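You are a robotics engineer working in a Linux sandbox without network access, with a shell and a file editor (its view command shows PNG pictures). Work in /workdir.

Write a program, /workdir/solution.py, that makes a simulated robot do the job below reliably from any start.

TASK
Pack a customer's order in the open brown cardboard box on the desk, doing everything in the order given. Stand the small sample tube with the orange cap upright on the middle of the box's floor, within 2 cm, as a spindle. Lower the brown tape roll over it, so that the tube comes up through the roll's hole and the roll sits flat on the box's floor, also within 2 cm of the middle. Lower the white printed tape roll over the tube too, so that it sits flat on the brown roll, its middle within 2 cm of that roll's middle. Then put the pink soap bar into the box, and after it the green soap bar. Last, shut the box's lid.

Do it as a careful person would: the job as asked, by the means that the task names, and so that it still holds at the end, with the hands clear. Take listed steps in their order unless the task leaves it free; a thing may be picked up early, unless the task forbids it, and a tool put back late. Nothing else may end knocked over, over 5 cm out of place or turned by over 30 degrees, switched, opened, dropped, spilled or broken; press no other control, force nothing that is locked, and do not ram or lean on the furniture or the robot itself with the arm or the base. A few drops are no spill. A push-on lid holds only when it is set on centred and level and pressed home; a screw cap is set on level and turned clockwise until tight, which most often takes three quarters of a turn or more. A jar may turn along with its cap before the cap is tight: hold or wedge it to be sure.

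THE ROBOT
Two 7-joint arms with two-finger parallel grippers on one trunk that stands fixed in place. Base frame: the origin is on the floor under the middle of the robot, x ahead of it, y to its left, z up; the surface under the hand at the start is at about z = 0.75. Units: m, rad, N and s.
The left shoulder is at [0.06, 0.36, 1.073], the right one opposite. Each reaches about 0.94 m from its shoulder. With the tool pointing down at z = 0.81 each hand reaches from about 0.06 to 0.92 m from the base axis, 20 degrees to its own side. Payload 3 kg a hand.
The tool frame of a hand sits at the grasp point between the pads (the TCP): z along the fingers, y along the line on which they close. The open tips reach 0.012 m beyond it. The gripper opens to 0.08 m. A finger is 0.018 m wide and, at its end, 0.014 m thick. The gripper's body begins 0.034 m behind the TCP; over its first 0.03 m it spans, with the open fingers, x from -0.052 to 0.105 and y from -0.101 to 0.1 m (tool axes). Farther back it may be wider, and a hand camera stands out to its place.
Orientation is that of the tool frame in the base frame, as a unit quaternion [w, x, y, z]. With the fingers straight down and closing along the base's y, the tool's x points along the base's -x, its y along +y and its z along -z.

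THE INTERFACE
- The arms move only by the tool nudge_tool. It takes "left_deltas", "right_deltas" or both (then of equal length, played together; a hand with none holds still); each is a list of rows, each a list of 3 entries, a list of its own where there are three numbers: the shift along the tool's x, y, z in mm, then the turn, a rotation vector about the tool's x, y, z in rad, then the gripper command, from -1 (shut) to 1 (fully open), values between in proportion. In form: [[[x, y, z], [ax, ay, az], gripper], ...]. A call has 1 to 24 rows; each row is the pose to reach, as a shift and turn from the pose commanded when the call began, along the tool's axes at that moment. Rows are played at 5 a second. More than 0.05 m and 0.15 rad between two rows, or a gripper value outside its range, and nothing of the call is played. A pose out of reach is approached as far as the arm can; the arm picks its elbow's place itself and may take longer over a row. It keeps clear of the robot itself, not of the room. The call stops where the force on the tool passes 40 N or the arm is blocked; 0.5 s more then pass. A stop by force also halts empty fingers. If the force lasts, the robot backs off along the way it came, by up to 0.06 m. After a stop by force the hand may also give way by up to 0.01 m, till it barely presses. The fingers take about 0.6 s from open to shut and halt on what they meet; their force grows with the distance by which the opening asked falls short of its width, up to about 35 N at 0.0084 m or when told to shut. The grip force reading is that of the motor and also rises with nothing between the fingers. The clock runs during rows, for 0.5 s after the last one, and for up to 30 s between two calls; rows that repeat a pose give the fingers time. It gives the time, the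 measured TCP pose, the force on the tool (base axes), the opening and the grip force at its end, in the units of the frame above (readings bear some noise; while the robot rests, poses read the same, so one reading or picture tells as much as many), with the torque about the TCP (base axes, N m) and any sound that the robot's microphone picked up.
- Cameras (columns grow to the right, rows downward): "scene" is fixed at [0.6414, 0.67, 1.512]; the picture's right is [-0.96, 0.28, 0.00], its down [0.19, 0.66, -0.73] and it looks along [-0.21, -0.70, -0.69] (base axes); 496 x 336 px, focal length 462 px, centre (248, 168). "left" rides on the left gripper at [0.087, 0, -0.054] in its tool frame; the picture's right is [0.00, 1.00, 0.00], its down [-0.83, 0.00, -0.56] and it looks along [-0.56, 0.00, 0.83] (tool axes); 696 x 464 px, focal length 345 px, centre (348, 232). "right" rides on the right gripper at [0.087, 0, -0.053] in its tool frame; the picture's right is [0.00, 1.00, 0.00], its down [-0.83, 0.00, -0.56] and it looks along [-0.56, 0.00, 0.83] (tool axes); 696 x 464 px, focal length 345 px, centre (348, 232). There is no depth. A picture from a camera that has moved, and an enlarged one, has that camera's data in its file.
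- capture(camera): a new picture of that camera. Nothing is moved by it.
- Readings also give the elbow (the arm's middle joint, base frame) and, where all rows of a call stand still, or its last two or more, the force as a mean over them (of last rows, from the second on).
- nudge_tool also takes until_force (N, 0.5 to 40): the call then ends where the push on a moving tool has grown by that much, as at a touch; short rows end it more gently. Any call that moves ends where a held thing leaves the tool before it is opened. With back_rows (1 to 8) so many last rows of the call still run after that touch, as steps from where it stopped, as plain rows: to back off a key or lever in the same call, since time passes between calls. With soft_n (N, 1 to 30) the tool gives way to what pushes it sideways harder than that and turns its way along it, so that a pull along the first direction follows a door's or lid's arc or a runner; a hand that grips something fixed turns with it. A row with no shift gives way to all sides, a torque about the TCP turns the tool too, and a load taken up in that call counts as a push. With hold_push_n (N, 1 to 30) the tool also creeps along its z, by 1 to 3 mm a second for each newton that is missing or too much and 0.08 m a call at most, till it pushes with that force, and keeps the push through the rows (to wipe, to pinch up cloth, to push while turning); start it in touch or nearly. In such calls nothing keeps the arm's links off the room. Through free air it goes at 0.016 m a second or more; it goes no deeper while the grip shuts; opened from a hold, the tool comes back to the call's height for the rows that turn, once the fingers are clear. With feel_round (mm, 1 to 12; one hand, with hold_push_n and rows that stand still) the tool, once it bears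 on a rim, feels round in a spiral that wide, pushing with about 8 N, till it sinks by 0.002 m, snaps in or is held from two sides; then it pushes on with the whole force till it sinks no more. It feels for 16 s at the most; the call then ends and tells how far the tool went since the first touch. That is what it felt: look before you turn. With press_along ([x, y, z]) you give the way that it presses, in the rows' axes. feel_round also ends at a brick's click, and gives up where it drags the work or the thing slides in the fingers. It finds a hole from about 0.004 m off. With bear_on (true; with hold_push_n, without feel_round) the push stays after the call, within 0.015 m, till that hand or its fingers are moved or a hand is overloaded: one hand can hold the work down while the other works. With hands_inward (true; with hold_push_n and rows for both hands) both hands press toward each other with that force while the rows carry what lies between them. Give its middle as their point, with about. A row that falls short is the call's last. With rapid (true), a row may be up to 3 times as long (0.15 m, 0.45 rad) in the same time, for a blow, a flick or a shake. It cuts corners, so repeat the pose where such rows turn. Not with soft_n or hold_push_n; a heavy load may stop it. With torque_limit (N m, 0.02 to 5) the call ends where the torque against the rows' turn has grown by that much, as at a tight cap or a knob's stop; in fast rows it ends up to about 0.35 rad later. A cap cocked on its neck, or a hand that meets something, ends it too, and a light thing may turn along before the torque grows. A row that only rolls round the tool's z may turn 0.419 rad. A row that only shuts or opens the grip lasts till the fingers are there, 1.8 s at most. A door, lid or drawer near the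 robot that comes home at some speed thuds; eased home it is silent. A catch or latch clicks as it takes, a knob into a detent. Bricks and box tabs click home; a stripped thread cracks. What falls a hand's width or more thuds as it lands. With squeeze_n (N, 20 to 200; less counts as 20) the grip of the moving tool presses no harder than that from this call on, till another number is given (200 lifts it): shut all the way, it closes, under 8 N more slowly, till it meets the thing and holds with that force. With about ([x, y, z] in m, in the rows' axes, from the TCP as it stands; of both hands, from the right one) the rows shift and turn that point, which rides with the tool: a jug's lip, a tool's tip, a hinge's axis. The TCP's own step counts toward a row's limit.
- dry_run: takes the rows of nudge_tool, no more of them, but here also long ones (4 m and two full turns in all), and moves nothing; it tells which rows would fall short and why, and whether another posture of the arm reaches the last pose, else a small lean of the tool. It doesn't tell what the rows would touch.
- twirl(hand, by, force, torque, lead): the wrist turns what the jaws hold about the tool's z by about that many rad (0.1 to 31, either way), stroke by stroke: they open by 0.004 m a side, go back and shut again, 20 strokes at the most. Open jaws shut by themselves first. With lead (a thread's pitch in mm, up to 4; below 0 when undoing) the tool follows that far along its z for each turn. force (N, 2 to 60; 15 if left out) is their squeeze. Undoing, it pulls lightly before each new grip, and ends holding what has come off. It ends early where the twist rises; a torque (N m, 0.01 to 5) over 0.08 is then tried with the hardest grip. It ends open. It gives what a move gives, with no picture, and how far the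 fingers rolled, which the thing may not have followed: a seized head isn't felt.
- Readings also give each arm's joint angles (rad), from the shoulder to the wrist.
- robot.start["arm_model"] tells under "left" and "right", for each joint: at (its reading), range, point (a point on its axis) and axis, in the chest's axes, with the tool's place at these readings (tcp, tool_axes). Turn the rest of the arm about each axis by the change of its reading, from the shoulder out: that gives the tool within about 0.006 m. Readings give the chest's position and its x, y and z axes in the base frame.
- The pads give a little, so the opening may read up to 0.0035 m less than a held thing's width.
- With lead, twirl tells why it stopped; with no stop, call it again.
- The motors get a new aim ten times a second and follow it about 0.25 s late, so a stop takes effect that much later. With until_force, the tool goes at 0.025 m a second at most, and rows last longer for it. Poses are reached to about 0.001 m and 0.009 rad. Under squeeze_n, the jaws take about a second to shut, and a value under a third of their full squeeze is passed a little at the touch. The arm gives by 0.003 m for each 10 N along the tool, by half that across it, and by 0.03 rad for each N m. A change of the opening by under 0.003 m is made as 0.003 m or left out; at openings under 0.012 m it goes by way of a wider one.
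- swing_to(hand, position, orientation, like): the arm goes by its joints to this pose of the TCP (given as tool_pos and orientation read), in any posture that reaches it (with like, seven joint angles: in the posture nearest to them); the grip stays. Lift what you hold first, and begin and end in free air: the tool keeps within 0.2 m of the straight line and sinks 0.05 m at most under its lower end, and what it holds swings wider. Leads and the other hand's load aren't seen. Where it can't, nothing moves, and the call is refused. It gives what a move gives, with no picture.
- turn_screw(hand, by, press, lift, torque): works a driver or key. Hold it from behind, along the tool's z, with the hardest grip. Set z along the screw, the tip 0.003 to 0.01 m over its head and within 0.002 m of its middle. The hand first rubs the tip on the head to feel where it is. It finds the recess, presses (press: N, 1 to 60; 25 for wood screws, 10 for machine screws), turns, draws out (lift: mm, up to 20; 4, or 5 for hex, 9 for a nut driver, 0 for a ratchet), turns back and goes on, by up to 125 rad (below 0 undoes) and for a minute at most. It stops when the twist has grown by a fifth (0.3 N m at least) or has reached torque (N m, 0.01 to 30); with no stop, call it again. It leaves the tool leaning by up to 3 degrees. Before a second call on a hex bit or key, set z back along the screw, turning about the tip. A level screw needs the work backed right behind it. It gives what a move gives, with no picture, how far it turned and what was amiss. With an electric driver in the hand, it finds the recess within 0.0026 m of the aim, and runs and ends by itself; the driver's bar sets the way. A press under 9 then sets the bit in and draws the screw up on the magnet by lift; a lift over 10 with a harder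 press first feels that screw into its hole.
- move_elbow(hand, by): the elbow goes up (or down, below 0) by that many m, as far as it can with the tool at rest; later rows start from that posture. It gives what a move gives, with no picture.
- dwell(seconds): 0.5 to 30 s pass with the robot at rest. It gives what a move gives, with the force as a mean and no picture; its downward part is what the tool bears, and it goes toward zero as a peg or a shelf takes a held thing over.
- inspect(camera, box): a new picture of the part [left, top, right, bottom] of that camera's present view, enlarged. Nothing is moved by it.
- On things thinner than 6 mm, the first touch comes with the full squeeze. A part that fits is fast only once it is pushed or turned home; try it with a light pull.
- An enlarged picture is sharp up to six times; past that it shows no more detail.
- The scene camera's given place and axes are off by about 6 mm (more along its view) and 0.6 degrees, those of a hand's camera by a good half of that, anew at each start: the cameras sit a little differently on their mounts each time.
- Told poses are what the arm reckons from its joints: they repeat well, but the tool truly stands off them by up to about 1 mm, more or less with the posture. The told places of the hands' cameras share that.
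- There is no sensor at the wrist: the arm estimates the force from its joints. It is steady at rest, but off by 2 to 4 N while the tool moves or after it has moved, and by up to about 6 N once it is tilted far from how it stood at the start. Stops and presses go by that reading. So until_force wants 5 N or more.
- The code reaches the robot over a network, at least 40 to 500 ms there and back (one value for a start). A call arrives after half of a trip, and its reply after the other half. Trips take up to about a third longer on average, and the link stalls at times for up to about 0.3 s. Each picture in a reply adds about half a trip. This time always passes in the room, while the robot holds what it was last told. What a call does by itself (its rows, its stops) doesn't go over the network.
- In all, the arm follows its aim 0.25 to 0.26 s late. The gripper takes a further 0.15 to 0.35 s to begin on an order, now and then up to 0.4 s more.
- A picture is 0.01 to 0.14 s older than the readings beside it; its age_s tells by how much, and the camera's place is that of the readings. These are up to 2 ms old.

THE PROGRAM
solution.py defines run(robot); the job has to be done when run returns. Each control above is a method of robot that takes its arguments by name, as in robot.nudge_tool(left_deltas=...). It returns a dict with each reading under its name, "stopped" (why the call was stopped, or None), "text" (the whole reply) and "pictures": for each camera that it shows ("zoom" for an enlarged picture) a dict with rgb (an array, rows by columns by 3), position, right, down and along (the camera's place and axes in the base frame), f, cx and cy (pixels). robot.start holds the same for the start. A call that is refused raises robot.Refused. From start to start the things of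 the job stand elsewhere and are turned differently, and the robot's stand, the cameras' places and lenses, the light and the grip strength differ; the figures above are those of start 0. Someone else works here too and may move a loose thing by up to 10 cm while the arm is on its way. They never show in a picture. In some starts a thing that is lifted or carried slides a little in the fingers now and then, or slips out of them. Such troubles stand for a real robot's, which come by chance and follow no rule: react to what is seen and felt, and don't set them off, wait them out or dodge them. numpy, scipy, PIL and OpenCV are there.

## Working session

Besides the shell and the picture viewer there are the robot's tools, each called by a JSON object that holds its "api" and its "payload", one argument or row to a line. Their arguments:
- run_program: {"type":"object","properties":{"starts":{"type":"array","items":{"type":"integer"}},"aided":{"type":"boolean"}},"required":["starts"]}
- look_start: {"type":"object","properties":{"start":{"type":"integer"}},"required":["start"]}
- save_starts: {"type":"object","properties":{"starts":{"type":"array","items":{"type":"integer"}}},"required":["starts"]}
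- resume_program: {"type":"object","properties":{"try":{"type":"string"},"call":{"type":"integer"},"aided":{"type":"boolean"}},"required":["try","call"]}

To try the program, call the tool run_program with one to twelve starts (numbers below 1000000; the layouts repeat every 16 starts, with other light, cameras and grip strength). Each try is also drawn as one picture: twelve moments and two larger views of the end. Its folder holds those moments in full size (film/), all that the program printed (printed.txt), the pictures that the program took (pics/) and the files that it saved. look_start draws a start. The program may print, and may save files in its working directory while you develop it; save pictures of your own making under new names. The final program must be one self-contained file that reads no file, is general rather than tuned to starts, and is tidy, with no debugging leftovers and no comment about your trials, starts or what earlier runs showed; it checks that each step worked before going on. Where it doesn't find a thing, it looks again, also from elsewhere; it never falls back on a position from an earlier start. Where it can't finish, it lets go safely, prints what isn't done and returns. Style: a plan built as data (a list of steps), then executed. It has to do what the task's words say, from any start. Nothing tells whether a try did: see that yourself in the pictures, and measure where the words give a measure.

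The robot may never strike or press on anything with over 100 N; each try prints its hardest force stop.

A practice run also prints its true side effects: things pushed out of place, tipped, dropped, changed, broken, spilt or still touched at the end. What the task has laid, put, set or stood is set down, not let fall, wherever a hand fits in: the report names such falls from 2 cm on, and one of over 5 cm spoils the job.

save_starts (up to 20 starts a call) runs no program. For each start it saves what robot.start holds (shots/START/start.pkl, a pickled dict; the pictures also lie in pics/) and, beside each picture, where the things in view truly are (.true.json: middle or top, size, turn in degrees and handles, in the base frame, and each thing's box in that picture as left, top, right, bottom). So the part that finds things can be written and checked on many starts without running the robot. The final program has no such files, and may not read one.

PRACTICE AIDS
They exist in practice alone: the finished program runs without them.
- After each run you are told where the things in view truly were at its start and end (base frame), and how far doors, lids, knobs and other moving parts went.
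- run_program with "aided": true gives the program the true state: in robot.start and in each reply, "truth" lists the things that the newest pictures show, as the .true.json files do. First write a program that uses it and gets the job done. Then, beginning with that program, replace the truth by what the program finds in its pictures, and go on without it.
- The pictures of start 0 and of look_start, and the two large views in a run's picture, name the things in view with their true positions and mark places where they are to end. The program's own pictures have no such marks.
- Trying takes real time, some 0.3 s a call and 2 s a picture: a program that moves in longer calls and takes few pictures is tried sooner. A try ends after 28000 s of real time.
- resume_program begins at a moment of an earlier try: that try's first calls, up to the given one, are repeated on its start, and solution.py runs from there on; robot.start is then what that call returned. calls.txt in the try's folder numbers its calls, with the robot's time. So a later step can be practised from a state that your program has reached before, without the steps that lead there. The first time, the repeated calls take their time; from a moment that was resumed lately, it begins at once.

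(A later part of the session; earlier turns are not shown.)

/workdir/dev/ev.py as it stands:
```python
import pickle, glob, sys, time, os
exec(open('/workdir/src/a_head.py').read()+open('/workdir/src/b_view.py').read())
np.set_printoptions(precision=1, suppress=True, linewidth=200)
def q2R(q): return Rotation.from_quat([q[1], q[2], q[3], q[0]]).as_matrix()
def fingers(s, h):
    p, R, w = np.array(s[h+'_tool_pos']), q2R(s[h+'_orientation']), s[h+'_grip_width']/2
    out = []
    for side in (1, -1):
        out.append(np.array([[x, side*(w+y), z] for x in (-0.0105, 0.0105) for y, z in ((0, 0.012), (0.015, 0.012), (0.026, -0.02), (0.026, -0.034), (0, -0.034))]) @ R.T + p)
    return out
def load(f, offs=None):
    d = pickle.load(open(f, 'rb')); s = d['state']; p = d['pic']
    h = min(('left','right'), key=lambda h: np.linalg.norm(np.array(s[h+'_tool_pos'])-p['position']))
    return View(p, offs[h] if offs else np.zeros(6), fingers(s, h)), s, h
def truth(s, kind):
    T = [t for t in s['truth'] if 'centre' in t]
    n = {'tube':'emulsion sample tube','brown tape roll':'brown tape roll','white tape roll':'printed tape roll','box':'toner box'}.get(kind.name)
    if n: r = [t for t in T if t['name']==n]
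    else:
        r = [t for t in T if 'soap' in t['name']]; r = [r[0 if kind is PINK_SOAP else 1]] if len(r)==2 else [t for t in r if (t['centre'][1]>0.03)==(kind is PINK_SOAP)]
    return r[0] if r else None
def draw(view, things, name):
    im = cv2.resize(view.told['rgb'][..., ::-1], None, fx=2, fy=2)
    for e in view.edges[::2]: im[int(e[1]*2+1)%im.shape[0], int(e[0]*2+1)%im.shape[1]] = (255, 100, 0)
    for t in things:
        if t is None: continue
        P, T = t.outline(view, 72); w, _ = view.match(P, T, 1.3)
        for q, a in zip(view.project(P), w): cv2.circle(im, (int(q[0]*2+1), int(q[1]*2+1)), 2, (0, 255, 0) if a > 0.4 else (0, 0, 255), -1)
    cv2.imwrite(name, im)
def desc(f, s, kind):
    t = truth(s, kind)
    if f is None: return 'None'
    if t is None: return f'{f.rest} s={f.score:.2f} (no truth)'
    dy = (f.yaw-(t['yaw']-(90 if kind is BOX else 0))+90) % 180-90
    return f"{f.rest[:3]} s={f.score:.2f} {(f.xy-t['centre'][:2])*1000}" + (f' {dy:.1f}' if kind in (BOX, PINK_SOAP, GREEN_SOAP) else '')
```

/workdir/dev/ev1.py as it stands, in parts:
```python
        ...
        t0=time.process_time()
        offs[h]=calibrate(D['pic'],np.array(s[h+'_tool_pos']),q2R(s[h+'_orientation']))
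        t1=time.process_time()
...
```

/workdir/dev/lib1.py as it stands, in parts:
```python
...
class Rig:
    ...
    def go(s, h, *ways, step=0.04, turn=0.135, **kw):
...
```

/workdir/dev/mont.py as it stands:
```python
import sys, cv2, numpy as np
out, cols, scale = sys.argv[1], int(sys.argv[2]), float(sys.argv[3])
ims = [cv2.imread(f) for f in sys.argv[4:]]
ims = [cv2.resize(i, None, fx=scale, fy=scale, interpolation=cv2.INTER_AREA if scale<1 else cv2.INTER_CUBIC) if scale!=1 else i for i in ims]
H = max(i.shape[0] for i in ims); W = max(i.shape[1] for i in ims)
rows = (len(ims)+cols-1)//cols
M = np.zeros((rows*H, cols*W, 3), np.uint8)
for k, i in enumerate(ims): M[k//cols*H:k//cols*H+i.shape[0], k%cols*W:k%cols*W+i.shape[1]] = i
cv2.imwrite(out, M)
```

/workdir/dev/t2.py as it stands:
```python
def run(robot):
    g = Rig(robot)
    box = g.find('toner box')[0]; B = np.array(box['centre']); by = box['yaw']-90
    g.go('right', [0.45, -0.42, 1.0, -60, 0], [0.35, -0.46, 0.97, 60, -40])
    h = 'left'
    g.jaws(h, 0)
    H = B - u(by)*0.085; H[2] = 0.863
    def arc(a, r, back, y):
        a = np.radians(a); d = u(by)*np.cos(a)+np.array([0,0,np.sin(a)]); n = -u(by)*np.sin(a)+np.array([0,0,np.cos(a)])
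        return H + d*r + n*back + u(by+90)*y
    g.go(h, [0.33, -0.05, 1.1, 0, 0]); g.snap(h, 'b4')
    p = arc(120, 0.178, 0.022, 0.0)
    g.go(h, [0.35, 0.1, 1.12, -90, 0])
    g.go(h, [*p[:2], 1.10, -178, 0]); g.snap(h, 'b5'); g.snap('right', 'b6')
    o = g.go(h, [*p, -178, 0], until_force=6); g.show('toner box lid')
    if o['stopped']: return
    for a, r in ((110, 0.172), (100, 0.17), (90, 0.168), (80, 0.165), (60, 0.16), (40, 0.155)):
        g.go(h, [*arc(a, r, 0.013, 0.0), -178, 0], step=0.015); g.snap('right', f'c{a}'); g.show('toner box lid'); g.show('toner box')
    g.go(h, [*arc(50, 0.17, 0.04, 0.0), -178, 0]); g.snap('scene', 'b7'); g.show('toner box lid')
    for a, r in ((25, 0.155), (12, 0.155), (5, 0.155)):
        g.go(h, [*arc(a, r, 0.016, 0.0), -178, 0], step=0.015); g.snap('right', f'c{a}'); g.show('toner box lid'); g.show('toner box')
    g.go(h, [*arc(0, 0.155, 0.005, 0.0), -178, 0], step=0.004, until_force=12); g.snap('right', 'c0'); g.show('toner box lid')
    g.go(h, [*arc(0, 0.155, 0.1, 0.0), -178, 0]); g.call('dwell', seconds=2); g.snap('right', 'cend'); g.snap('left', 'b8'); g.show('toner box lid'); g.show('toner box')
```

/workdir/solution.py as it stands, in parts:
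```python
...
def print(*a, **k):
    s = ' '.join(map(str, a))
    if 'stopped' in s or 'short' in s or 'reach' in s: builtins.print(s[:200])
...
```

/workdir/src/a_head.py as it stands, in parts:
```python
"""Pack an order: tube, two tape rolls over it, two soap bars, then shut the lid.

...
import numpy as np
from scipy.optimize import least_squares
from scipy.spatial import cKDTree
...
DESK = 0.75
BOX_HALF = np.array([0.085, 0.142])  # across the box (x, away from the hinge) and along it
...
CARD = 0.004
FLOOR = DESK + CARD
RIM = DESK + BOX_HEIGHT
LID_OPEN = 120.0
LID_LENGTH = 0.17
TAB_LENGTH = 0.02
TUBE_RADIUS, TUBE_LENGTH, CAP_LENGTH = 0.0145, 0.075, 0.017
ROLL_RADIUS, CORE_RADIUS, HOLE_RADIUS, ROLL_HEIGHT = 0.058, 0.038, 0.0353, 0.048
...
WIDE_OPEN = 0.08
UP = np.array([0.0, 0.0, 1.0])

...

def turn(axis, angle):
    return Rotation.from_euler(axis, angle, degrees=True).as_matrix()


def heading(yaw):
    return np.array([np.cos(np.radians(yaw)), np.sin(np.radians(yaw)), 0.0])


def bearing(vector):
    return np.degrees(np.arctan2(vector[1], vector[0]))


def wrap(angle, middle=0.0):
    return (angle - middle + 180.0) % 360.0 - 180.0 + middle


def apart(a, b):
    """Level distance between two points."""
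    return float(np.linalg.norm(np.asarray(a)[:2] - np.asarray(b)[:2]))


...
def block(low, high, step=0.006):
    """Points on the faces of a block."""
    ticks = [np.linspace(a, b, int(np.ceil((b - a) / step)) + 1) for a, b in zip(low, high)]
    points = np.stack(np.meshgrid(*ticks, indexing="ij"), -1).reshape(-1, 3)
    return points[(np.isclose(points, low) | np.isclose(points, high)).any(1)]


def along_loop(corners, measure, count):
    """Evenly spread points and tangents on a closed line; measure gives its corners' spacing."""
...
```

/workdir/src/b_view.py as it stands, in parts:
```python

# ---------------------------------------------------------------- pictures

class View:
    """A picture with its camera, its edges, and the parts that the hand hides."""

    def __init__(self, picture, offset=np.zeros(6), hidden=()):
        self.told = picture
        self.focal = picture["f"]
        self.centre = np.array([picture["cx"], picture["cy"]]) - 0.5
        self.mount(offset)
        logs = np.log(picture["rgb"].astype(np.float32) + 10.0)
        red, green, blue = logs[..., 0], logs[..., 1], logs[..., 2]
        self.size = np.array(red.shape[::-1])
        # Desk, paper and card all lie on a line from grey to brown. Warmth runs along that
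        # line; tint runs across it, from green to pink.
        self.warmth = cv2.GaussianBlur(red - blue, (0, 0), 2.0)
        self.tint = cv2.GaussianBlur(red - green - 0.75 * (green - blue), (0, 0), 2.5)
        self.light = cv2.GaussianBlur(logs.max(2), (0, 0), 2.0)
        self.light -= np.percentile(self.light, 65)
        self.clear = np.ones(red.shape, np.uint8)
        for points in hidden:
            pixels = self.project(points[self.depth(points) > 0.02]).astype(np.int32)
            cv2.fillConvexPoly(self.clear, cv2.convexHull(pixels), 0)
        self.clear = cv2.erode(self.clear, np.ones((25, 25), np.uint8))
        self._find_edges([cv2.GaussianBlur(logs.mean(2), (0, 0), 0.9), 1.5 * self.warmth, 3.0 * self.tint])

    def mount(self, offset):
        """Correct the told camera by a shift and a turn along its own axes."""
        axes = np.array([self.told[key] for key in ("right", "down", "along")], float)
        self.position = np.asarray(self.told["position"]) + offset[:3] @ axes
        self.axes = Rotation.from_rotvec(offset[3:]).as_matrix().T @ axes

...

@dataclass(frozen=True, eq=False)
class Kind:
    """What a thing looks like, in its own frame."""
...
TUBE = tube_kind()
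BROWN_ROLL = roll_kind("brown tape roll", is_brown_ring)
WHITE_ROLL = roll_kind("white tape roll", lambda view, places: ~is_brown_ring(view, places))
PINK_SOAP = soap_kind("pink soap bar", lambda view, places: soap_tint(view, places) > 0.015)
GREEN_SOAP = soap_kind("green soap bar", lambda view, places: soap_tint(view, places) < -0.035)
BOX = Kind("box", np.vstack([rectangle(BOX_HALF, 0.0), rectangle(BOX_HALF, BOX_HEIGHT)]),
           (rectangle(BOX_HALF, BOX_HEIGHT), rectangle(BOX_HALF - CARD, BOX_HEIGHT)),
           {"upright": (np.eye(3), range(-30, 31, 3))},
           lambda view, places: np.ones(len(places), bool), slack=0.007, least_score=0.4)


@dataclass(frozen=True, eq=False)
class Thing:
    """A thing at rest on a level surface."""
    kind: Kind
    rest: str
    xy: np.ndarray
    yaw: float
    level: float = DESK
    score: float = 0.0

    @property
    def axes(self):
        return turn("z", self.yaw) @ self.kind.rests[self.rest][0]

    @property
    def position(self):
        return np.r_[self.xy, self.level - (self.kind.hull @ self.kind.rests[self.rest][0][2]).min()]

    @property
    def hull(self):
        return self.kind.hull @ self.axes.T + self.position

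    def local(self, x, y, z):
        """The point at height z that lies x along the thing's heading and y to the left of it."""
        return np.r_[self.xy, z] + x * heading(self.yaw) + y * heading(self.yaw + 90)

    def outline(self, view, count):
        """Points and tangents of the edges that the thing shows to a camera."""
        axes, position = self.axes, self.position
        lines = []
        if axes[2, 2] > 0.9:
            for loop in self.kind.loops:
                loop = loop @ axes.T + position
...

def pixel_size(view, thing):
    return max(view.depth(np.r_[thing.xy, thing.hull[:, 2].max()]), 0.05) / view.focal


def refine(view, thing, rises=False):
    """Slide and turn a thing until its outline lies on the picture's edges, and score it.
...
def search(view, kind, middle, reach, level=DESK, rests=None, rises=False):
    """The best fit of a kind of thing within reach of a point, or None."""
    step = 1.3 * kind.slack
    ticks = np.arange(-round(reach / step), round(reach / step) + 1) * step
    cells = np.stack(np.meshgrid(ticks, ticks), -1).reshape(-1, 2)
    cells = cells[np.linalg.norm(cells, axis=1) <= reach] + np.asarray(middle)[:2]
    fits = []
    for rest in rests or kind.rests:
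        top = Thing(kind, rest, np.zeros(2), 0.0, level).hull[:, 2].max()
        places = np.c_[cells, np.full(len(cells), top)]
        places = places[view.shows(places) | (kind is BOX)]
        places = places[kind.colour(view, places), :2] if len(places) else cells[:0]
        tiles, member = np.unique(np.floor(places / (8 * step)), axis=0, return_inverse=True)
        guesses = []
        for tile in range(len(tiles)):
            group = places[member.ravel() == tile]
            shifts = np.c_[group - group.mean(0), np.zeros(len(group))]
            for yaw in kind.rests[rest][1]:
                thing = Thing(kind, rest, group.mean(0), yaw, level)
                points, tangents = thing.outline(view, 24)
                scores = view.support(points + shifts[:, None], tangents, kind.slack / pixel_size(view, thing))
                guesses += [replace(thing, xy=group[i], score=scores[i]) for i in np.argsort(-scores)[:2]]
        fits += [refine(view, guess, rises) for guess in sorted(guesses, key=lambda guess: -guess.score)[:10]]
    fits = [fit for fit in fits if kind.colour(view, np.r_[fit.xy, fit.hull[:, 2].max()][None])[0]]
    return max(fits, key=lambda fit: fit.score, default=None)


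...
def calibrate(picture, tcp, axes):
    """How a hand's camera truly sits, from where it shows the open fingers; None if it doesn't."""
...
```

```bash
cd /workdir; cat > src/c_hand.py <<'E'


# ---------------------------------------------------------------- hands

class Trouble(Exception):
    """Something did not go as planned; the step may be tried again."""


@dataclass(frozen=True, eq=False)
class Pose:
    """A pose of the tool. At yaw 0 its camera is on the robot's side; tilt raises the camera."""
    position: np.ndarray
    yaw: float
    tilt: float = 0.0

    @property
    def axes(self):
        return turn("z", self.yaw) @ turn("y", 180.0 + self.tilt)

    def raised(self, by):
        return replace(self, position=self.position + by * UP)

    def carry(self, points):
        return points @ self.axes.T + self.position


CAMERA_PLACE, CAMERA_VIEW = np.array([0.087, 0.0, -0.054]), np.array([-0.56, 0.0, 0.83])
HAND_BODY = np.vstack([
    block((-0.02, -0.1, -0.1), (0.02, 0.1, -0.034)),
    block((-0.052, -0.018, -0.082), (-0.02, 0.018, -0.046)),
    block((0.02, -0.02, -0.1), (0.08, 0.02, -0.062)),
    block((-0.013, -0.02, -0.013), (0.013, 0.02, 0.013)) @ turn("y", -34).T + [0.0885, 0.0, -0.065],
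    block((-0.06, -0.06, -0.26), (0.06, 0.06, -0.1), 0.012)])
FINGER = np.vstack([block((-0.009, 0.0, -0.006), (0.009, 0.0146, 0.012)),
                    block((-0.0105, 0.008, -0.034), (0.0105, 0.026, -0.012))])


def fingers(opening):
    finger = FINGER + [0.0, opening / 2, 0.0]
    return [finger, finger * [1, -1, 1]]


@dataclass(frozen=True)
class Jaws:
    """Openings for one way of holding a thing."""
    approach: float
    command: float
    holding: float
    release: float
    squeeze: float = 200.0


@dataclass(frozen=True, eq=False)
class Way:
    """One way of moving a thing: which hand takes it how, and where it sets it down."""
    hand: object
    jaws: Jaws
    thing: Thing
    grip: Pose
    result: Thing
    goal: Pose
    drawback: float = 0.0

    @property
    def load(self):
        """The thing's hull in the tool's frame."""
        return (self.thing.hull - self.grip.position) @ self.grip.axes


class Hand:
    """One arm with its gripper and camera."""

    def __init__(self, robot, name):
        self.robot, self.name = robot, name
        self.side = 1 if name == "left" else -1
        self.shoulder = np.array(robot.start["chest position"]) + [0.06, 0.36 * self.side, 0.0]
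        self.home = Pose(np.array([0.42, 0.46 * self.side, 1.15]), 0.0)
        self.readings = robot.start
        self.opening = WIDE_OPEN
        self.way = None  # set while the hand has hold of a thing
        self.camera_offset = None

    @property
    def position(self):
        return np.array(self.readings[self.name + "_tool_pos"])

    @property
    def axes(self):
        return Rotation.from_quat(np.roll(self.readings[self.name + "_orientation"], -1)).as_matrix()

    @property
    def pose(self):
        axes = self.axes
        yaw = bearing(axes[:, 1]) - 90.0
        return Pose(self.position, yaw, np.degrees(np.arctan2(-axes[:, 2] @ heading(yaw), -axes[2, 2])))

    @property
    def width(self):
        return self.readings[self.name + "_grip_width"]

    @property
    def holds(self):
        return self.way is not None and abs(self.width - self.way.jaws.holding) < 0.006

    def parts(self):
        """The fingers and their load, each as points in the tool's frame."""
        return fingers(self.width) + ([self.way.load] if self.way else [])

    def _easy_yaw(self, pose):
        """The yaw at which the wrist is in the middle of its range."""
        return bearing(pose.position - self.shoulder) - 45.0 * self.side

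    def route(self, poses, step, swing=8.0):
        """Poses at most step and swing apart, from the first of poses (left out) through the others."""
        marks = [np.r_[pose.position, wrap(pose.yaw, self._easy_yaw(pose)), pose.tilt] for pose in poses]
        route = []
        for start, end in zip(marks, marks[1:]):
            span = end - start
            count = int(np.ceil(max(np.linalg.norm(span[:3]) / step, np.linalg.norm(span[3:]) / swing, 1.0) - 1e-6))
            route += [Pose(mark[:3], *mark[3:]) for mark in np.linspace(start, end, count + 1)[1:]]
        return route

    def strain(self, pose):
        """0 for a pose in easy reach, up to 1 near the arm's limits, more beyond them."""
        along = pose.axes[:, 2]
        arm = self.shoulder - (pose.position - 0.207 * along)
        stretch = np.hypot(arm @ along, np.linalg.norm(np.cross(arm, along)) - 0.088)
        twist = abs(wrap(pose.yaw - self._easy_yaw(pose)))
        return max(0.0, (stretch - 0.6) / 0.1, (0.32 - stretch) / 0.1, (twist - 110.0) / 42.0)

    def effort(self, poses):
        """A cost for going through these poses; infinite if one is out of reach."""
        strain = max(self.strain(pose) for pose in poses)
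        if strain > 1.0:
            return np.inf
        return 0.6 * strain ** 2 + 0.03 * len(self.route([self.pose, *poses], 0.1, 20.0))

    def _rows(self, route):
        position, axes = self.position, self.axes
        command = 2.0 * self.opening / WIDE_OPEN - 1.0
        return {self.name + "_deltas": [[((pose.position - position) @ axes * 1000).tolist(),
                                         Rotation.from_matrix(axes.T @ pose.axes).as_rotvec().tolist(), command]
                                        for pose in route]}

    def reaches(self, poses):
        """Whether the robot itself finds the way through these poses in reach."""
        route = self.route([self.pose, *poses], 1.0, 45.0)
        return "every row is in reach" in self.robot.dry_run(**self._rows(route))["text"]

    def move(self, poses, step=0.045, feel=None):
        """Go through poses. With feel (N) a touch ends the move, and True tells of it."""
        route = self.route([self.pose, *poses], step)
        options = {"until_force": feel} if feel else {}
        for first in range(0, len(route), 20):
            self.readings = self.robot.nudge_tool(**self._rows(route[first:first + 20]), **options)
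            stopped = self.readings["stopped"]
            if self.way and not self.holds:
                raise Trouble(f"the {self.way.thing.kind.name} slipped out of the fingers")
            if stopped and feel and "force" in stopped:
                return True
            if stopped:
                raise Trouble(f"the {self.name} hand was stopped: {stopped}")
        if np.linalg.norm(self.position - route[-1].position) > 0.01:
            raise Trouble(f"the {self.name} hand fell short of its pose")
        return False

    def lower(self, pose, beyond=0.0):
        """Go down gently to a pose, and on by beyond, until a touch; tells how far above the pose it ends."""
        height = self.position[2] - pose.position[2]
        near = min(0.012, height)
        if not self.move([pose.raised(height), pose.raised(near)], 0.02, feel=7.0):
            self.move([pose.raised(-beyond)], 0.003, feel=5.0)
        return self.position[2] - pose.position[2]

    def set_jaws(self, opening, **options):
        self.opening = opening
        self.readings = self.robot.nudge_tool(**self._rows([self.pose]), **options)

    def look(self):
        picture = self.robot.capture(camera=self.name)["pictures"][self.name]
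        if self.camera_offset is None and self.width > WIDE_OPEN - 0.001:
            self.camera_offset = calibrate(picture, self.position, self.axes)
        hidden = [self.pose.carry(part) for part in self.parts()]
        return View(picture, self.camera_offset, hidden)


class Terrain:
    """How high the known things stand over each place of the desk, widened by a margin."""
    CELL, CORNER = 0.002, np.array([-0.1, -0.8])

    def __init__(self, things, margin, ground):
        heights = np.full((600, 800), ground, np.float32)
        solids = [solid for thing in things for solid in thing.solids()]
        for solid in sorted(solids, key=lambda solid: solid[:, 2].max()):
            outline = cv2.convexHull(self._cells(solid)[:, ::-1].astype(np.int32))
            cv2.fillConvexPoly(heights, outline, max(ground, solid[:, 2].max()))
        size = 2 * round(margin / self.CELL) + 1
        self.heights = cv2.dilate(heights, cv2.getStructuringElement(cv2.MORPH_ELLIPSE, (size, size)))

    def _cells(self, points):
        return np.clip(np.rint((points[:, :2] - self.CORNER) / self.CELL), 0, [599, 799]).astype(int)

    def clearance(self, points):
        return float((points[:, 2] - self.heights[tuple(self._cells(points).T)]).min())
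E
cat > src/d_job.py <<'E'


# ---------------------------------------------------------------- the workplace

HOVER = 0.08  # height of the last look before a grip
TIPPED = 42.0  # tilt at which a lying thing is taken to be stood up
BOX_TILT = 15.0  # tilt at which the hand and its camera fit into the box
DESK_MIDDLE = np.array([0.55, 0.15])
OVERVIEWS = ((0.62, -0.02), (0.62, 0.22))
CLOSER_LOOKS = ((0.7, 0.1), (0.7, -0.08), (0.5, -0.12), (0.48, 0.08), (0.5, 0.28), (0.7, 0.28),
                (0.55, 0.45), (0.32, 0.35), (0.32, 0.15))


class Job:
    """The two hands and what they know of the desk."""

    def __init__(self, robot):
        self.robot = robot
        self.hands = [Hand(robot, "right"), Hand(robot, "left")]
        self.things = {}  # kind -> where it was last seen
        self.hints = {}  # kind -> where to look first when it is lost
        self.spots = {}  # kind -> where it first stood, which is a level place on the desk

    @property
    def box(self):
        return self.things[BOX]

    def in_box(self, xy):
        return BOX in self.things and (np.abs((xy - self.box.xy) @ self.box.axes[:2, :2]) < BOX_HALF).all()

    def level_for(self, kind):
        """The height in the box on which a thing belongs."""
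        return FLOOR + ROLL_HEIGHT if kind is WHITE_ROLL else FLOOR

    # ------------------------------------------------------------ getting about

    def travel(self, hand, goal):
        """Go to a pose in free air, over whatever stands on the way. A load is carried low."""
        for other in self.hands:
            if other is not hand and apart(other.position, other.home.position) > 0.03 and goal is not hand.home:
                self.travel(other, other.home)
        step = 0.03 if hand.way else 0.045
        route = [hand.pose, *hand.route([hand.pose, goal], step)]
        terrain = Terrain(self.things.values(), 0.018, DESK + 0.04)
        points = np.vstack([HAND_BODY, *hand.parts(), *fingers(hand.opening if not hand.way else hand.width)])
        planned = np.array([pose.position[2] for pose in route])
        heights = planned + 0.015 - [terrain.clearance(pose.carry(points)) for pose in route]
        heights = maximum_filter1d(np.maximum(heights, planned.min() if hand.way else planned), 3)
        heights = np.minimum(np.maximum.accumulate(heights), np.maximum.accumulate(heights[::-1])[::-1])
        end = goal.raised(max(0.0, 0.015 - terrain.clearance(goal.carry(points))))
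        hand.move([pose.raised(by) for pose, by in zip(route, heights - planned)] + [end], step)

    def look_at(self, point, distance, yaws=range(0, 360, 30), hands=None):
        """A picture of a point, taken steeply from above with the handier hand."""
        options = []
        for hand in hands or self.hands:
            for yaw in yaws:
                pose = Pose(np.asarray(point), yaw, 27.0)
                pose = replace(pose, position=pose.carry(-CAMERA_PLACE - distance * CAMERA_VIEW))
                options.append((hand.effort([pose]), hand, pose))
        effort, hand, pose = min(options, key=lambda option: option[0])
        if effort == np.inf:
            raise Trouble("no hand can look there")
        hand.opening = WIDE_OPEN
        self.travel(hand, pose)
        return hand.look()

    # ------------------------------------------------------------ finding things

    def notice(self, view, kind, middle, reach, level=DESK, rests=None):
        """Note where a picture shows a thing, if it does."""
        thing = search(view, kind, middle, reach, level, rests)
        if thing is None or thing.score < kind.least_score:
            return None
        if level < FLOOR + CARD and kind is not BOX:
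            thing = refine(view, replace(thing, level=FLOOR if self.in_box(thing.xy) else DESK))
        self.things[kind] = thing
        return thing

    def survey(self):
        """Find the box, and get an overview of the desk with each hand."""
        for hand in self.hands[::-1]:
            self.travel(hand, hand.home.raised(0.0)) if hand.side > 0 else None
        for x, y, distance in ((0.35, -0.05, 0.33), (0.38, 0.1, 0.36), (0.38, -0.18, 0.36), (0.45, 0.0, 0.38)):
            view = self.look_at((x, y, RIM), distance, [0.0])
            if self.notice(view, BOX, (x, y), 0.2):
                break
        else:
            raise Trouble("the box is not to be seen")
        self.look_into_box()
        views = [self.look_at((*place, DESK), 0.35, hands=[hand]) for hand, place in zip(self.hands, OVERVIEWS)]
        for kind in GOODS:
            fits = [fit for fit in (search(view, kind, DESK_MIDDLE, 0.42) for view in views) if fit]
            best = max(fits, key=lambda fit: fit.score, default=None)
            if best and best.score > kind.least_score:
                self.things[kind], self.spots[kind] = best, best.xy

    def look_into_box(self, aside=0.0):
        """Measure the box afresh from above its middle; what is packed goes along with it."""
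        for distance in (0.25, 0.25, 0.33):
            before = self.box
            view = self.look_at(before.local(0.015, aside, RIM), distance, [before.yaw])
            if self.notice(view, BOX, before.xy, 0.13):
                for kind, thing in self.things.items():
                    if thing.level > DESK and apart(before.xy, self.box.xy) > 0.007:
                        self.things[kind] = replace(thing, xy=thing.xy + self.box.xy - before.xy)
                if apart(before.xy, self.box.xy) < 0.025:
                    return view
        raise Trouble("the box is not to be seen")

    def find(self, kind):
        """Look for a thing from one place after another, on the desk and on what is packed."""
        for place in ([self.hints[kind]] if kind in self.hints else []) + [*CLOSER_LOOKS, self.box.xy]:
            try:
                view = self.look_at((*place, DESK), 0.3)
            except Trouble:
                continue
            tops = [thing.top for thing in self.things.values() if thing.kind in ROLLS and thing.level > DESK]
            if (tops and self.notice(view, kind, self.box.xy, 0.07, max(tops))) or self.notice(view, kind, place, 0.25):
                return
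        raise Trouble(f"the {kind.name} is not to be seen")

    def lose(self, kind, hint):
        self.things.pop(kind, None)
        self.hints[kind] = np.asarray(hint)[:2]

    # ------------------------------------------------------------ ways to move a thing

    def ways_to_box(self, thing, hand):
        """Take an upright thing by its top, to go to its place in the box."""
        box, level = self.box, self.level_for(thing.kind)
        if thing.kind in SOAPS:
            taken = [other.xy for other in self.things.values() if other.kind in SOAPS and other.level == FLOOR]
            ends = [box.local(0.018, side * 0.098, 0.0)[:2] for side in (1, -1)]
            ends = [end for end in ends if all(apart(end, other) > 0.1 for other in taken)]
            goals = [(end, box.yaw + quarter) for end in ends for quarter in (90, -90)]
            jaws, depth, tilt, yaws = outside_jaws(thing), 0.003, 0.0, (thing.yaw, thing.yaw + 180)
        else:
            goals = [(box.xy, box.yaw)]
            jaws, depth = (INSIDE_JAWS, 0.001) if thing.kind in ROLLS else (outside_jaws(thing), 0.01)
            tilt, yaws = BOX_TILT, box.yaw + np.arange(0, 360, 15)
        height = thing.top - depth - thing.level
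        for yaw in yaws:
            for xy, goal_yaw in goals:
                facing_in = (box.xy - xy) @ heading(goal_yaw)[:2] >= 0
                yield Way(hand, jaws, thing, Pose(np.r_[thing.xy, thing.level + height], yaw, tilt),
                          replace(thing, xy=xy, yaw=goal_yaw, level=level),
                          Pose(np.r_[xy, level + height], goal_yaw, tilt), 0.0 if facing_in else 0.3)

    def ways_to_stand(self, thing, hand):
        """Take a lying thing by one end, to stand it on the other; failing that, just to lay it elsewhere."""
        for yaw in (thing.yaw,) if thing.kind is TUBE else (thing.yaw, thing.yaw + 180):
            extent = (thing.hull - thing.position) @ heading(yaw)
            inset = extent.max() - 0.012
            height = max(0.018, thing.top - thing.level - 0.016)
            point = np.r_[thing.xy, thing.level + height] + inset * heading(yaw)
            for spot in [*self.spots.values()] or [thing.xy]:
                for goal_yaw in range(0, 360, 30):
                    result = replace(thing, xy=spot, yaw=goal_yaw, level=DESK)
                    yield Way(hand, outside_jaws(thing), thing, Pose(point, yaw, TIPPED), replace(result, rest="upright"),
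                              Pose(np.r_[spot, DESK + inset - extent.min()], goal_yaw, TIPPED - 90), spot[0])
                    if apart(spot, thing.xy) > 0.04:
                        goal = np.r_[spot, DESK + height] + inset * heading(goal_yaw)
                        for tilt in (-15.0, 0.0, 20.0):
                            yield Way(hand, outside_jaws(thing), thing, Pose(point, yaw, tilt), result,
                                      Pose(goal, goal_yaw, tilt), spot[0] + 3.0)

    def choose(self, thing):
        """The easiest way to move a thing on that is in reach and leaves room round the hand."""
        others = [other for other in self.things.values() if other.kind is not thing.kind]
        roomy, tight = Terrain(others, 0.02, 0.0), Terrain(others, 0.004, 0.0)
        ways = self.ways_to_box if thing.rest == "upright" else self.ways_to_stand
        rated = []
        for way in sorted((way for hand in self.hands for way in ways(thing, hand)), key=lambda way: way.drawback):
            if len(rated) >= 8 and way.drawback > sorted(rated, key=lambda entry: entry[0])[7][0]:
                break
            poses = [way.grip.raised(HOVER), way.grip, way.goal.raised(HOVER), way.goal]
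            cost = way.hand.effort(poses) + way.drawback
            if cost == np.inf:
                continue
            shape = np.vstack([HAND_BODY, *fingers(way.jaws.approach)])
            points = way.grip.carry(shape)
            if way.result.level == DESK:
                points = np.vstack([points, way.goal.carry(shape), way.result.hull])
            if tight.clearance(points) > 0.001:
                rated.append((cost + (roomy.clearance(points) < 0.01), way, poses))
        for _, way, poses in sorted(rated, key=lambda entry: entry[0])[:8]:
            if way.hand.reaches(poses):
                return way
        raise Trouble(f"no hand can get at the {thing.kind.name}")

    # ------------------------------------------------------------ handling

    def pick_up(self, kind):
        """Take hold of a thing after a last look from right above it, and lift it."""
        if kind not in self.things:
            self.find(kind)
        way = self.choose(self.things[kind])
        for _ in range(4):
            hand = way.hand
            hand.opening = way.jaws.approach
            self.travel(hand, way.grip.raised(HOVER))
            view = hand.look()
            for other in list(self.things.values()):
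                if other.kind in GOODS and other.kind is not kind and other.level == DESK:
                    self.notice(view, other.kind, other.xy, 0.11)
            if not self.notice(view, kind, way.thing.xy, 0.11, way.thing.level):
                self.lose(kind, way.thing.xy)
                self.find(kind)
                way = self.choose(self.things[kind])
                continue
            aimed, way = way, self.choose(self.things[kind])
            if way.hand is hand and way.jaws == aimed.jaws and way.grip.tilt == aimed.grip.tilt \
                    and apart(way.grip.position, hand.position) < 0.015 and abs(wrap(way.grip.yaw - aimed.grip.yaw)) < 20:
                break
        else:
            raise Trouble(f"the {kind.name} does not stay where it was seen")
        self.lose(kind, way.thing.xy)
        if hand.lower(way.grip) > 0.004:
            hand.move([hand.pose.raised(HOVER)])
            raise Trouble(f"the hand met something above the {kind.name}")
        hand.way = way
        hand.set_jaws(way.jaws.command, squeeze_n=way.jaws.squeeze)
        if not hand.holds:
            raise Trouble(f"the fingers missed the {kind.name}")
        hand.move([hand.pose.raised(0.05)], 0.02)
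        return way

    def let_go(self, hand):
        jaws, hand.way = hand.way.jaws, None
        hand.set_jaws(jaws.release)
        hand.move([hand.pose.raised(0.03), hand.pose.raised(0.09)], 0.03)

    def set_down(self, hand, goal, result):
        """Lower the load until it is borne, and let go."""
        on_rim = result.kind in SOAPS and result.level == FLOOR
        beyond = goal.position[2] - (RIM - 0.033) if on_rim else 0.008
        if hand.lower(goal, beyond) > 0.016 and hand.lower(goal, beyond) > 0.016:
            hand.move([hand.pose.raised(0.05)], 0.02)
            raise Trouble(f"the {result.kind.name} met something on its way down")
        self.things[result.kind] = result
        self.let_go(hand)

    def check_box_unmoved(self, view):
        box = self.box
        kept, best = refine(view, box), search(view, BOX, box.xy, 0.11)
        best = best if best and best.score > kept.score + 0.08 else kept
        if best.score < 0.2 or apart(best.xy, box.xy) > 0.008:
            raise Trouble("the box has been moved")

    def recover(self):
        """Put back whatever a hand still holds, and get the fingers clear."""
        for hand in self.hands:
            way = hand.way
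            try:
                if hand.holds:
                    self.travel(hand, way.grip.raised(0.05))
                    self.set_down(hand, way.grip, way.thing)
            except Trouble as trouble:
                print(f"While putting it back, {trouble}.")
            if hand.holds:
                hand.lower(replace(hand.pose, position=np.r_[hand.position[:2], way.grip.position[2]]))
            if hand.way:
                self.lose(way.thing.kind, hand.position)
                self.let_go(hand)
                self.robot.dwell(seconds=1.5)
E
cat > src/e_plan.py <<'E'


# ---------------------------------------------------------------- the steps

def pack(job, kind):
    """Bring a thing to its place in the box, standing it up on the desk first if it lies."""
    for _ in range(4):
        way = job.pick_up(kind)
        if way.result.level > DESK:
            break
        job.travel(way.hand, way.goal.raised(0.04))
        job.set_down(way.hand, way.goal, way.result)
    else:
        raise Trouble(f"the {kind.name} does not stay upright")
    hand, goal, result = way.hand, way.goal, way.result
    above = replace(goal, position=np.r_[goal.position[:2], RIM + 0.11])
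    if kind in ROLLS:
        job.travel(hand, replace(above, position=above.position + 0.085 * heading(goal.yaw)))
        tube = job.notice(hand.look(), TUBE, job.box.xy, 0.02, FLOOR, ["upright"])
        if tube is None:
            raise Trouble("the tube is not in the middle of the box")
        # The fingers pass on either side of the tube, so the hand follows it along the box.
        shift = ((tube.xy - result.xy) @ heading(goal.yaw + 90)[:2]) * heading(goal.yaw + 90)
        goal, above = (replace(pose, position=pose.position + shift) for pose in (goal, above))
    job.travel(hand, above)
    job.check_box_unmoved(hand.look())
    job.set_down(hand, goal, result)


def tube_stands(job, kind, view):
    tube = job.notice(view, kind, job.box.xy, 0.14, FLOOR)
    return tube is not None and tube.rest == "upright" and apart(tube.xy, job.box.xy) < 0.012


def roll_sits(job, kind, view):
    below = job.box if kind is BROWN_ROLL else job.things.get(BROWN_ROLL, job.box)
    roll = job.notice(view, kind, job.box.xy, 0.09, job.level_for(kind))
    if roll is None or apart(roll.xy, below.xy) > 0.018 or abs(refine(view, roll, True).level - roll.level) > 0.006:
        return False
    return job.notice(view, TUBE, roll.xy, HOLE_RADIUS - TUBE_RADIUS, FLOOR, ["upright"]) is not None


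def soap_is_inside(job, kind, view):
    """The bar may stand, lean or lie, so it is told by its colour in the gaps beside the rolls."""
    places = np.array([job.box.local(x, side * y, FLOOR + 0.04) for side in (1, -1)
                       for x in np.arange(-0.06, 0.061, 0.006) for y in np.arange(0.08, 0.126, 0.005)])
    places = places[kind.colour(view, places)]
    if len(places) < 6:
        return False
    job.things[kind] = Thing(kind, "upright", np.median(places[:, :2], axis=0), job.box.yaw + 90, FLOOR)
    return True


# The shut fingers sweep round the hinge: angle, distance from the hinge, distance behind the lid.
LID_SWEEP = ((LID_OPEN, 0.18, 0.027), (110, 0.172, 0.013), (100, 0.17, 0.013), (90, 0.168, 0.013),
             (80, 0.165, 0.013), (60, 0.16, 0.013), (40, 0.155, 0.013), (25, 0.155, 0.016), (12, 0.155, 0.016))


def shut_lid(job, kind):
    """Reach down behind the lid, push it over, and press it home."""
    box = job.box
    sweep = [Pose(lid_point(box, angle, radius, 0.0, behind), box.yaw + 180) for angle, radius, behind in LID_SWEEP]
    shut = Pose(lid_point(box, 0.0, 0.155, 0.0, CARD + 0.012), box.yaw + 180)
    poses = [sweep[0].raised(0.06), *sweep, shut]
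    hands = [hand for hand in sorted(job.hands, key=lambda hand: -apart(hand.shoulder, box.xy)) if hand.reaches(poses)]
    if not hands:
        raise Trouble("no hand can get behind the lid")
    hand = hands[0]
    hand.opening = 0.0
    job.travel(hand, poses[0])
    job.check_box_unmoved(hand.look())
    if hand.lower(sweep[0]) > 0.005:
        hand.move(poses[:1])
        raise Trouble("the fingers did not get behind the lid")
    hand.move(sweep[1:], 0.012)
    hand.move([shut.raised(-0.006)], 0.002, feel=10.0)
    gap = hand.position[2] - shut.position[2]
    hand.move([hand.pose.raised(0.1)], 0.03)
    if gap > 0.005:
        raise Trouble("the lid does not come down on the rim")


def lid_is_shut(job, kind, view):
    def support(angle):
        corners = np.array([lid_point(job.box, angle, radius, side * BOX_HALF[1], CARD)
                            for radius, side in ((0, 1), (LID_LENGTH, 1), (LID_LENGTH, -1), (0, -1))])
        return view.support(*along_loop(corners, corners, 120), 4.0)

    roll = search(view, WHITE_ROLL, job.box.xy, 0.03, job.level_for(WHITE_ROLL))
    return max(range(0, 131, 3), key=support) <= 6 and (roll is None or roll.score < WHITE_ROLL.least_score)


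@dataclass(frozen=True)
class Step:
    text: str
    kind: Kind
    act: object  # (job, kind)
    holds: object  # (job, kind, view of the box from above) -> whether the step is done


PLAN = [
    Step("stand the tube on the middle of the box's floor", TUBE, pack, tube_stands),
    Step("lower the brown tape roll over the tube", BROWN_ROLL, pack, roll_sits),
    Step("lower the white tape roll onto the brown one", WHITE_ROLL, pack, roll_sits),
    Step("put the pink soap bar into the box", PINK_SOAP, pack, soap_is_inside),
    Step("put the green soap bar into the box", GREEN_SOAP, pack, soap_is_inside),
    Step("shut the lid", BOX, shut_lid, lid_is_shut),
]
ATTEMPTS = 6


def confirm(job, step):
    """Whether a step is done, by one look into the box or else by a second one from aside."""
    for aside in (0.0, 0.02):
        if step.holds(job, step.kind, job.look_into_box(aside, step.kind is not BOX)):
            return True
    return False


def execute(job, plan):
    """Carry out the steps in their order; tells how many of them are done."""
    done, attempts = 0, [0] * len(plan)
    while done < len(plan) and attempts[done] < ATTEMPTS:
        step = plan[done]
        attempts[done] += 1
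        try:
            try:
                step.act(job, step.kind)
            except (Trouble, job.robot.Refused) as trouble:
                print(f"Trouble with '{step.text}': {trouble}.")
                job.recover()
            if confirm(job, step):
                print(f"Done: {step.text}.")
                done += 1
            elif done and plan[done - 1].kind is TUBE and not confirm(job, plan[done - 1]):
                done -= 1
        except (Trouble, job.robot.Refused) as trouble:
            print(f"Trouble after '{step.text}': {trouble}.")
    return done


def run(robot):
    job, done = Job(robot), 0
    try:
        job.survey()
        done = execute(job, PLAN)
        job.recover()
        for hand in job.hands:
            job.travel(hand, hand.home)
    except (Trouble, robot.Refused) as trouble:
        print(f"Stopping: {trouble}.")
    for step in PLAN[done:]:
        print(f"Not done: {step.text}.")
E
python3 - <<'E'
s=open('/workdir/src/a_head.py').read()
s=s.replace("from scipy.optimize","from scipy.ndimage import maximum_filter1d\nfrom scipy.optimize")
s=s.replace('''def turn(axis, angle):
    return Rotation.from_euler(axis, angle, degrees=True).as_matrix()
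''','''def turn(axis, angle):
    cos, sin = np.cos(np.radians(angle)), np.sin(np.radians(angle))
    return np.roll([[1.0, 0.0, 0.0], [0.0, cos, -sin], [0.0, sin, cos]], "xyz".index(axis), (0, 1))
''')
s=s.replace("UP = np.array","DESK_AREA = np.array([[0.15, -0.24], [0.85, 0.65]])\nUP = np.array")
open('/workdir/src/a_head.py','w').write(s)
s=open('/workdir/src/b_view.py').read()
s=s.replace("offset=np.zeros(6), hidden=()","offset=None, hidden=()").replace("        self.mount(offset)\n        logs","        self.mount(np.zeros(6) if offset is None else offset)\n        logs")
s=s.replace('''           lambda view, places: np.ones(len(places), bool), slack=0.007, least_score=0.4)
''','''           lambda view, places: np.ones(len(places), bool), slack=0.007, least_score=0.4)
ROLLS, SOAPS = (BROWN_ROLL, WHITE_ROLL), (PINK_SOAP, GREEN_SOAP)
GOODS = (TUBE, *ROLLS, *SOAPS)
''')
s=s.replace('''    def local(self, x, y, z):''','''    @property
    def top(self):
        return self.hull[:, 2].max()

    def solids(self):
        """Convex pieces that make up the thing; the box has four walls and an open lid."""
        if self.kind is not BOX:
            return [self.hull]
        outer, inner = (loop @ self.axes.T + self.position for loop in BOX.loops)
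        walls = [np.array([outer[i - 1], outer[i], inner[i - 1], inner[i]]) for i in range(4)]
        radii = np.linspace(0.0, LID_LENGTH + TAB_LENGTH, 25)
        return walls + [np.array([lid_point(self, LID_OPEN, radius, side * BOX_HALF[1]) for radius in pair
                                  for side in (1, -1)]) for pair in zip(radii, radii[1:])]

    def local(self, x, y, z):''')
s=s.replace('''def pixel_size(view, thing):''','''def lid_point(box, angle, radius, along, behind=0.0):
    """A point of the lid when it is open by angle, or one behind its outer face."""
    out, _, up = turn("y", -angle) @ [radius, 0.0, behind]
    return box.local(out - BOX_HALF[0], along, RIM + up)


def pixel_size(view, thing):''')
s=s.replace("thing.hull[:, 2].max()]","thing.top]").replace("fit.hull[:, 2].max()","fit.top").replace("0.0, level).hull[:, 2].max()","0.0, level).top")
s=s.replace("""    fits = []
    for rest in rests""","""    cells = cells[((cells > DESK_AREA[0]) & (cells < DESK_AREA[1])).all(1)]
    fits = []
    for rest in rests""")
open('/workdir/src/b_view.py','w').write(s)
s=open('/workdir/src/c_hand.py').read()
s=s.replace('''@dataclass(frozen=True, eq=False)
class Way:''','''INSIDE_JAWS = Jaws(approach=0.02, command=0.06, holding=0.0445, release=0.038)


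def outside_jaws(thing):
    """Jaws for gripping a tube or a bar across its heading."""
    width = round(float(np.ptp(thing.hull @ heading(thing.yaw + 90))), 3)
    return Jaws(min(width + 0.032, WIDE_OPEN), 0.0, width, width + 0.011, 25.0 if thing.kind is TUBE else 200.0)


@dataclass(frozen=True, eq=False)
class Way:''')
open('/workdir/src/c_hand.py','w').write(s)
s=open('/workdir/src/d_job.py').read()
s=s.replace('''    def look_into_box(self, aside=0.0):
        """Measure the box afresh from above its middle; what is packed goes along with it."""''','''    def look_into_box(self, aside=0.0, is_open=True):
        """A picture from above the box. An open box is measured afresh; what is packed goes along with it."""''')
s=s.replace('''            if self.notice(view, BOX, before.xy, 0.13):''','''            if not is_open:
                return view
            if self.notice(view, BOX, before.xy, 0.13):''')
s=s.replace('''        for hand in self.hands[::-1]:
            self.travel(hand, hand.home.raised(0.0)) if hand.side > 0 else None
''','')
open('/workdir/src/d_job.py','w').write(s)
E
python3 -c "
exec(''.join(open('/workdir/src/'+f).read() for f in sorted(__import__('os').listdir('/workdir/src'))))
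for a in 'xyz': print(np.abs(turn(a,33)-Rotation.from_euler(a,33,degrees=True).as_matrix()).max())
c=block((-0.013, 0, -0.013), (0.013, 0, 0.013),1) @ turn('y', -34).T + [0.0885, 0.0, -0.065]; print(c, len(HAND_BODY))
import pickle,glob
for f in sorted(glob.glob('shots/*/start.pkl'))[:16]:
    s=pickle.load(open(f,'rb')); print(s['chest position'], s['left_tool_pos'], s['right_tool_pos'], np.round(s['left_orientation'],2), np.round(s['right_orientation'],2))
"
```

```text
0.0
0.0
0.0
[[ 0.08499202  0.         -0.083047  ]
 [ 0.070453    0.         -0.06149202]
 [ 0.106547    0.         -0.06850798]
 [ 0.09200798  0.         -0.046953  ]] 2956
[0.0, -0.0002, 1.0731] [0.6377, 0.1823, 1.2357] [0.49, -0.1849, 1.2009] [0. 0. 1. 0.] [-0.  0.  1. -0.]
[-0.0001, 0.0001, 1.073] [0.6443, 0.2728, 1.248] [0.4825, -0.2132, 1.2363] [ 0. -0.  1.  0.] [ 0. -0.  1.  0.]
[0.0001, -0.0, 1.073] [0.4773, 0.1894, 1.2365] [0.584, -0.234, 1.2272] [ 0. -0.  1.  0.] [0. 0. 1. 0.]
[-0.0001, -0.0001, 1.0729] [0.5721, 0.1997, 1.2096] [0.4893, -0.1751, 1.2479] [0. 0. 1. 0.] [ 0. -0.  1.  0.]
[0.0, 0.0001, 1.073] [0.4668, 0.1314, 1.2538] [0.518, -0.1842, 1.2256] [0. 0. 1. 0.] [ 0. -0.  1.  0.]
[-0.0001, -0.0001, 1.073] [0.5552, 0.1676, 1.194] [0.5569, -0.2893, 1.2442] [0. 0. 1. 0.] [0. 0. 1. 0.]
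[-0.0, 0.0002, 1.073] [0.5661, 0.1707, 1.2156] [0.5623, -0.2711, 1.1558] [0. 0. 1. 0.] [0. 0. 1. 0.]
[0.0001, -0.0001, 1.0729] [0.4773, 0.2333, 1.1585] [0.462, -0.2531, 1.2098] [0. 0. 1. 0.] [0. 0. 1. 0.]
[0.0002, 0.0001, 1.0731] [0.4879, 0.2446, 1.1961] [0.5058, -0.2755, 1.2378] [ 0. -0.  1.  0.] [0. 0. 1. 0.]
[-0.0, -0.0, 1.073] [0.6182, 0.2797, 1.1753] [0.4975, -0.2052, 1.2522] [ 0. -0.  1.  0.] [ 0.  0.  1. -0.]
[0.0001, -0.0002, 1.0732] [0.6486, 0.1436, 1.183] [0.5482, -0.2582, 1.2135] [0. 0. 1. 0.] [0. 0. 1. 0.]
[0.0, -0.0002, 1.073] [0.4706, 0.1183, 1.2277] [0.4542, -0.2775, 1.1605] [0. 0. 1. 0.] [0. 0. 1. 0.]
[-0.0001, -0.0001, 1.073] [0.5627, 0.2826, 1.2161] [0.4788, -0.2497, 1.1655] [ 0. -0.  1.  0.] [0. 0. 1. 0.]
[-0.0001, -0.0, 1.073] [0.492, 0.1942, 1.1865] [0.4864, -0.1731, 1.2122] [-0. -0.  1.  0.] [-0.  0.  1.  0.]
[-0.0002, 0.0001, 1.073] [0.5232, 0.224, 1.2481] [0.5626, -0.3232, 1.2134] [0. 0. 1. 0.] [-0.  0.  1. -0.]
[-0.0002, 0.0001, 1.0728] [0.5773, 0.2259, 1.2035] [0.5563, -0.2089, 1.2259] [0. 0. 1. 0.] [0. 0. 1. 0.]
```

```bash
cd /workdir; sed -i "s#^exec(open('/workdir/src/a_head.py').read()+open('/workdir/src/b_view.py').read())#exec(''.join(open(f).read() for f in sorted(glob.glob('/workdir/src/*.py'))))#; s/def fingers(s, h)/def fmask(s, h)/; s/np.zeros(6), fingers(s, h))/np.zeros(6), fmask(s, h))/" dev/ev.py
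cat > dev/ev3.py <<'E'
exec(open('/workdir/dev/ev.py').read())
allo=pickle.load(open('/workdir/dev/offs.pkl','rb'))
d='/workdir/runs/004_start0'; fs=[]
for n,ks in (('a_tube_box',[BOX]),('a_tube_done',[BOX,TUBE]),('a_roll_above',[BOX]),('a_roll_done',[BOX,TUBE,BROWN_ROLL]),('a_white_done',[BOX,TUBE,WHITE_ROLL]),('a_soap_left_box',[BOX]),('a_soap_left_done',[BOX,PINK_SOAP,WHITE_ROLL]),('a_soap_right_done',[BOX,GREEN_SOAP]),('a_soap_left_stand',[PINK_SOAP])):
    v,s,h=load(f'{d}/{n}.pkl',allo[d]); b=truth(s,BOX); out=[]; T=[]
    for k in ks:
        if 'stand' in n: f=search(v,k,[0.56,0.25],0.11)
        else: f=search(v,k,b['centre'],0.11 if k not in SOAPS else 0.13,DESK if k is BOX else FLOOR+0.048*(k is WHITE_ROLL))
        out.append(k.name+' '+desc(f,s,k)); T.append(f)
    print(n,out); draw(v,T,f'/tmp/{n}.png'); fs.append(f'/tmp/{n}.png')
os.system('python3 dev/mont.py /tmp/z.png 3 0.45 '+' '.join(fs))
E
python3 dev/ev3.py
```

```text
a_tube_box ['box upr s=0.10 [14.1 99.7] -2.7']
a_tube_done ['box upr s=0.66 [-0.6 -0.7] -0.6', 'tube lyi s=0.20 [-1.6 -1.1]']
a_roll_above ['box upr s=0.76 [-0.6 -0.8] 0.1']
a_roll_done ['box upr s=0.69 [-1.1 -1. ] -0.1', 'tube lyi s=0.28 [-70.7  36.4]', 'brown tape roll upr s=0.65 [-0.4 -0.5]']
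a_white_done ['box upr s=0.70 [-0.1  0.1] -0.1', 'tube lyi s=0.28 [-65.6 -54.6]', 'white tape roll upr s=0.66 [ 1.1 -0. ]']
a_soap_left_box ['box upr s=0.67 [-0.9 -1.3] -0.0']
a_soap_left_done ['box upr s=0.67 [-0.2 -0.5] -0.0', 'pink soap bar upr s=0.75 [-0.6 -0.7] -2.7', 'white tape roll upr s=0.58 [-0.7 -2.5]']
a_soap_right_done ['box upr s=0.69 [ 0.2 -0.6] 0.1', 'green soap bar lyi s=0.17 [-349.4  -24.4] -11.3']
a_soap_left_stand ['pink soap bar lyi s=0.34 [-14.  -54.4] 84.7']
```

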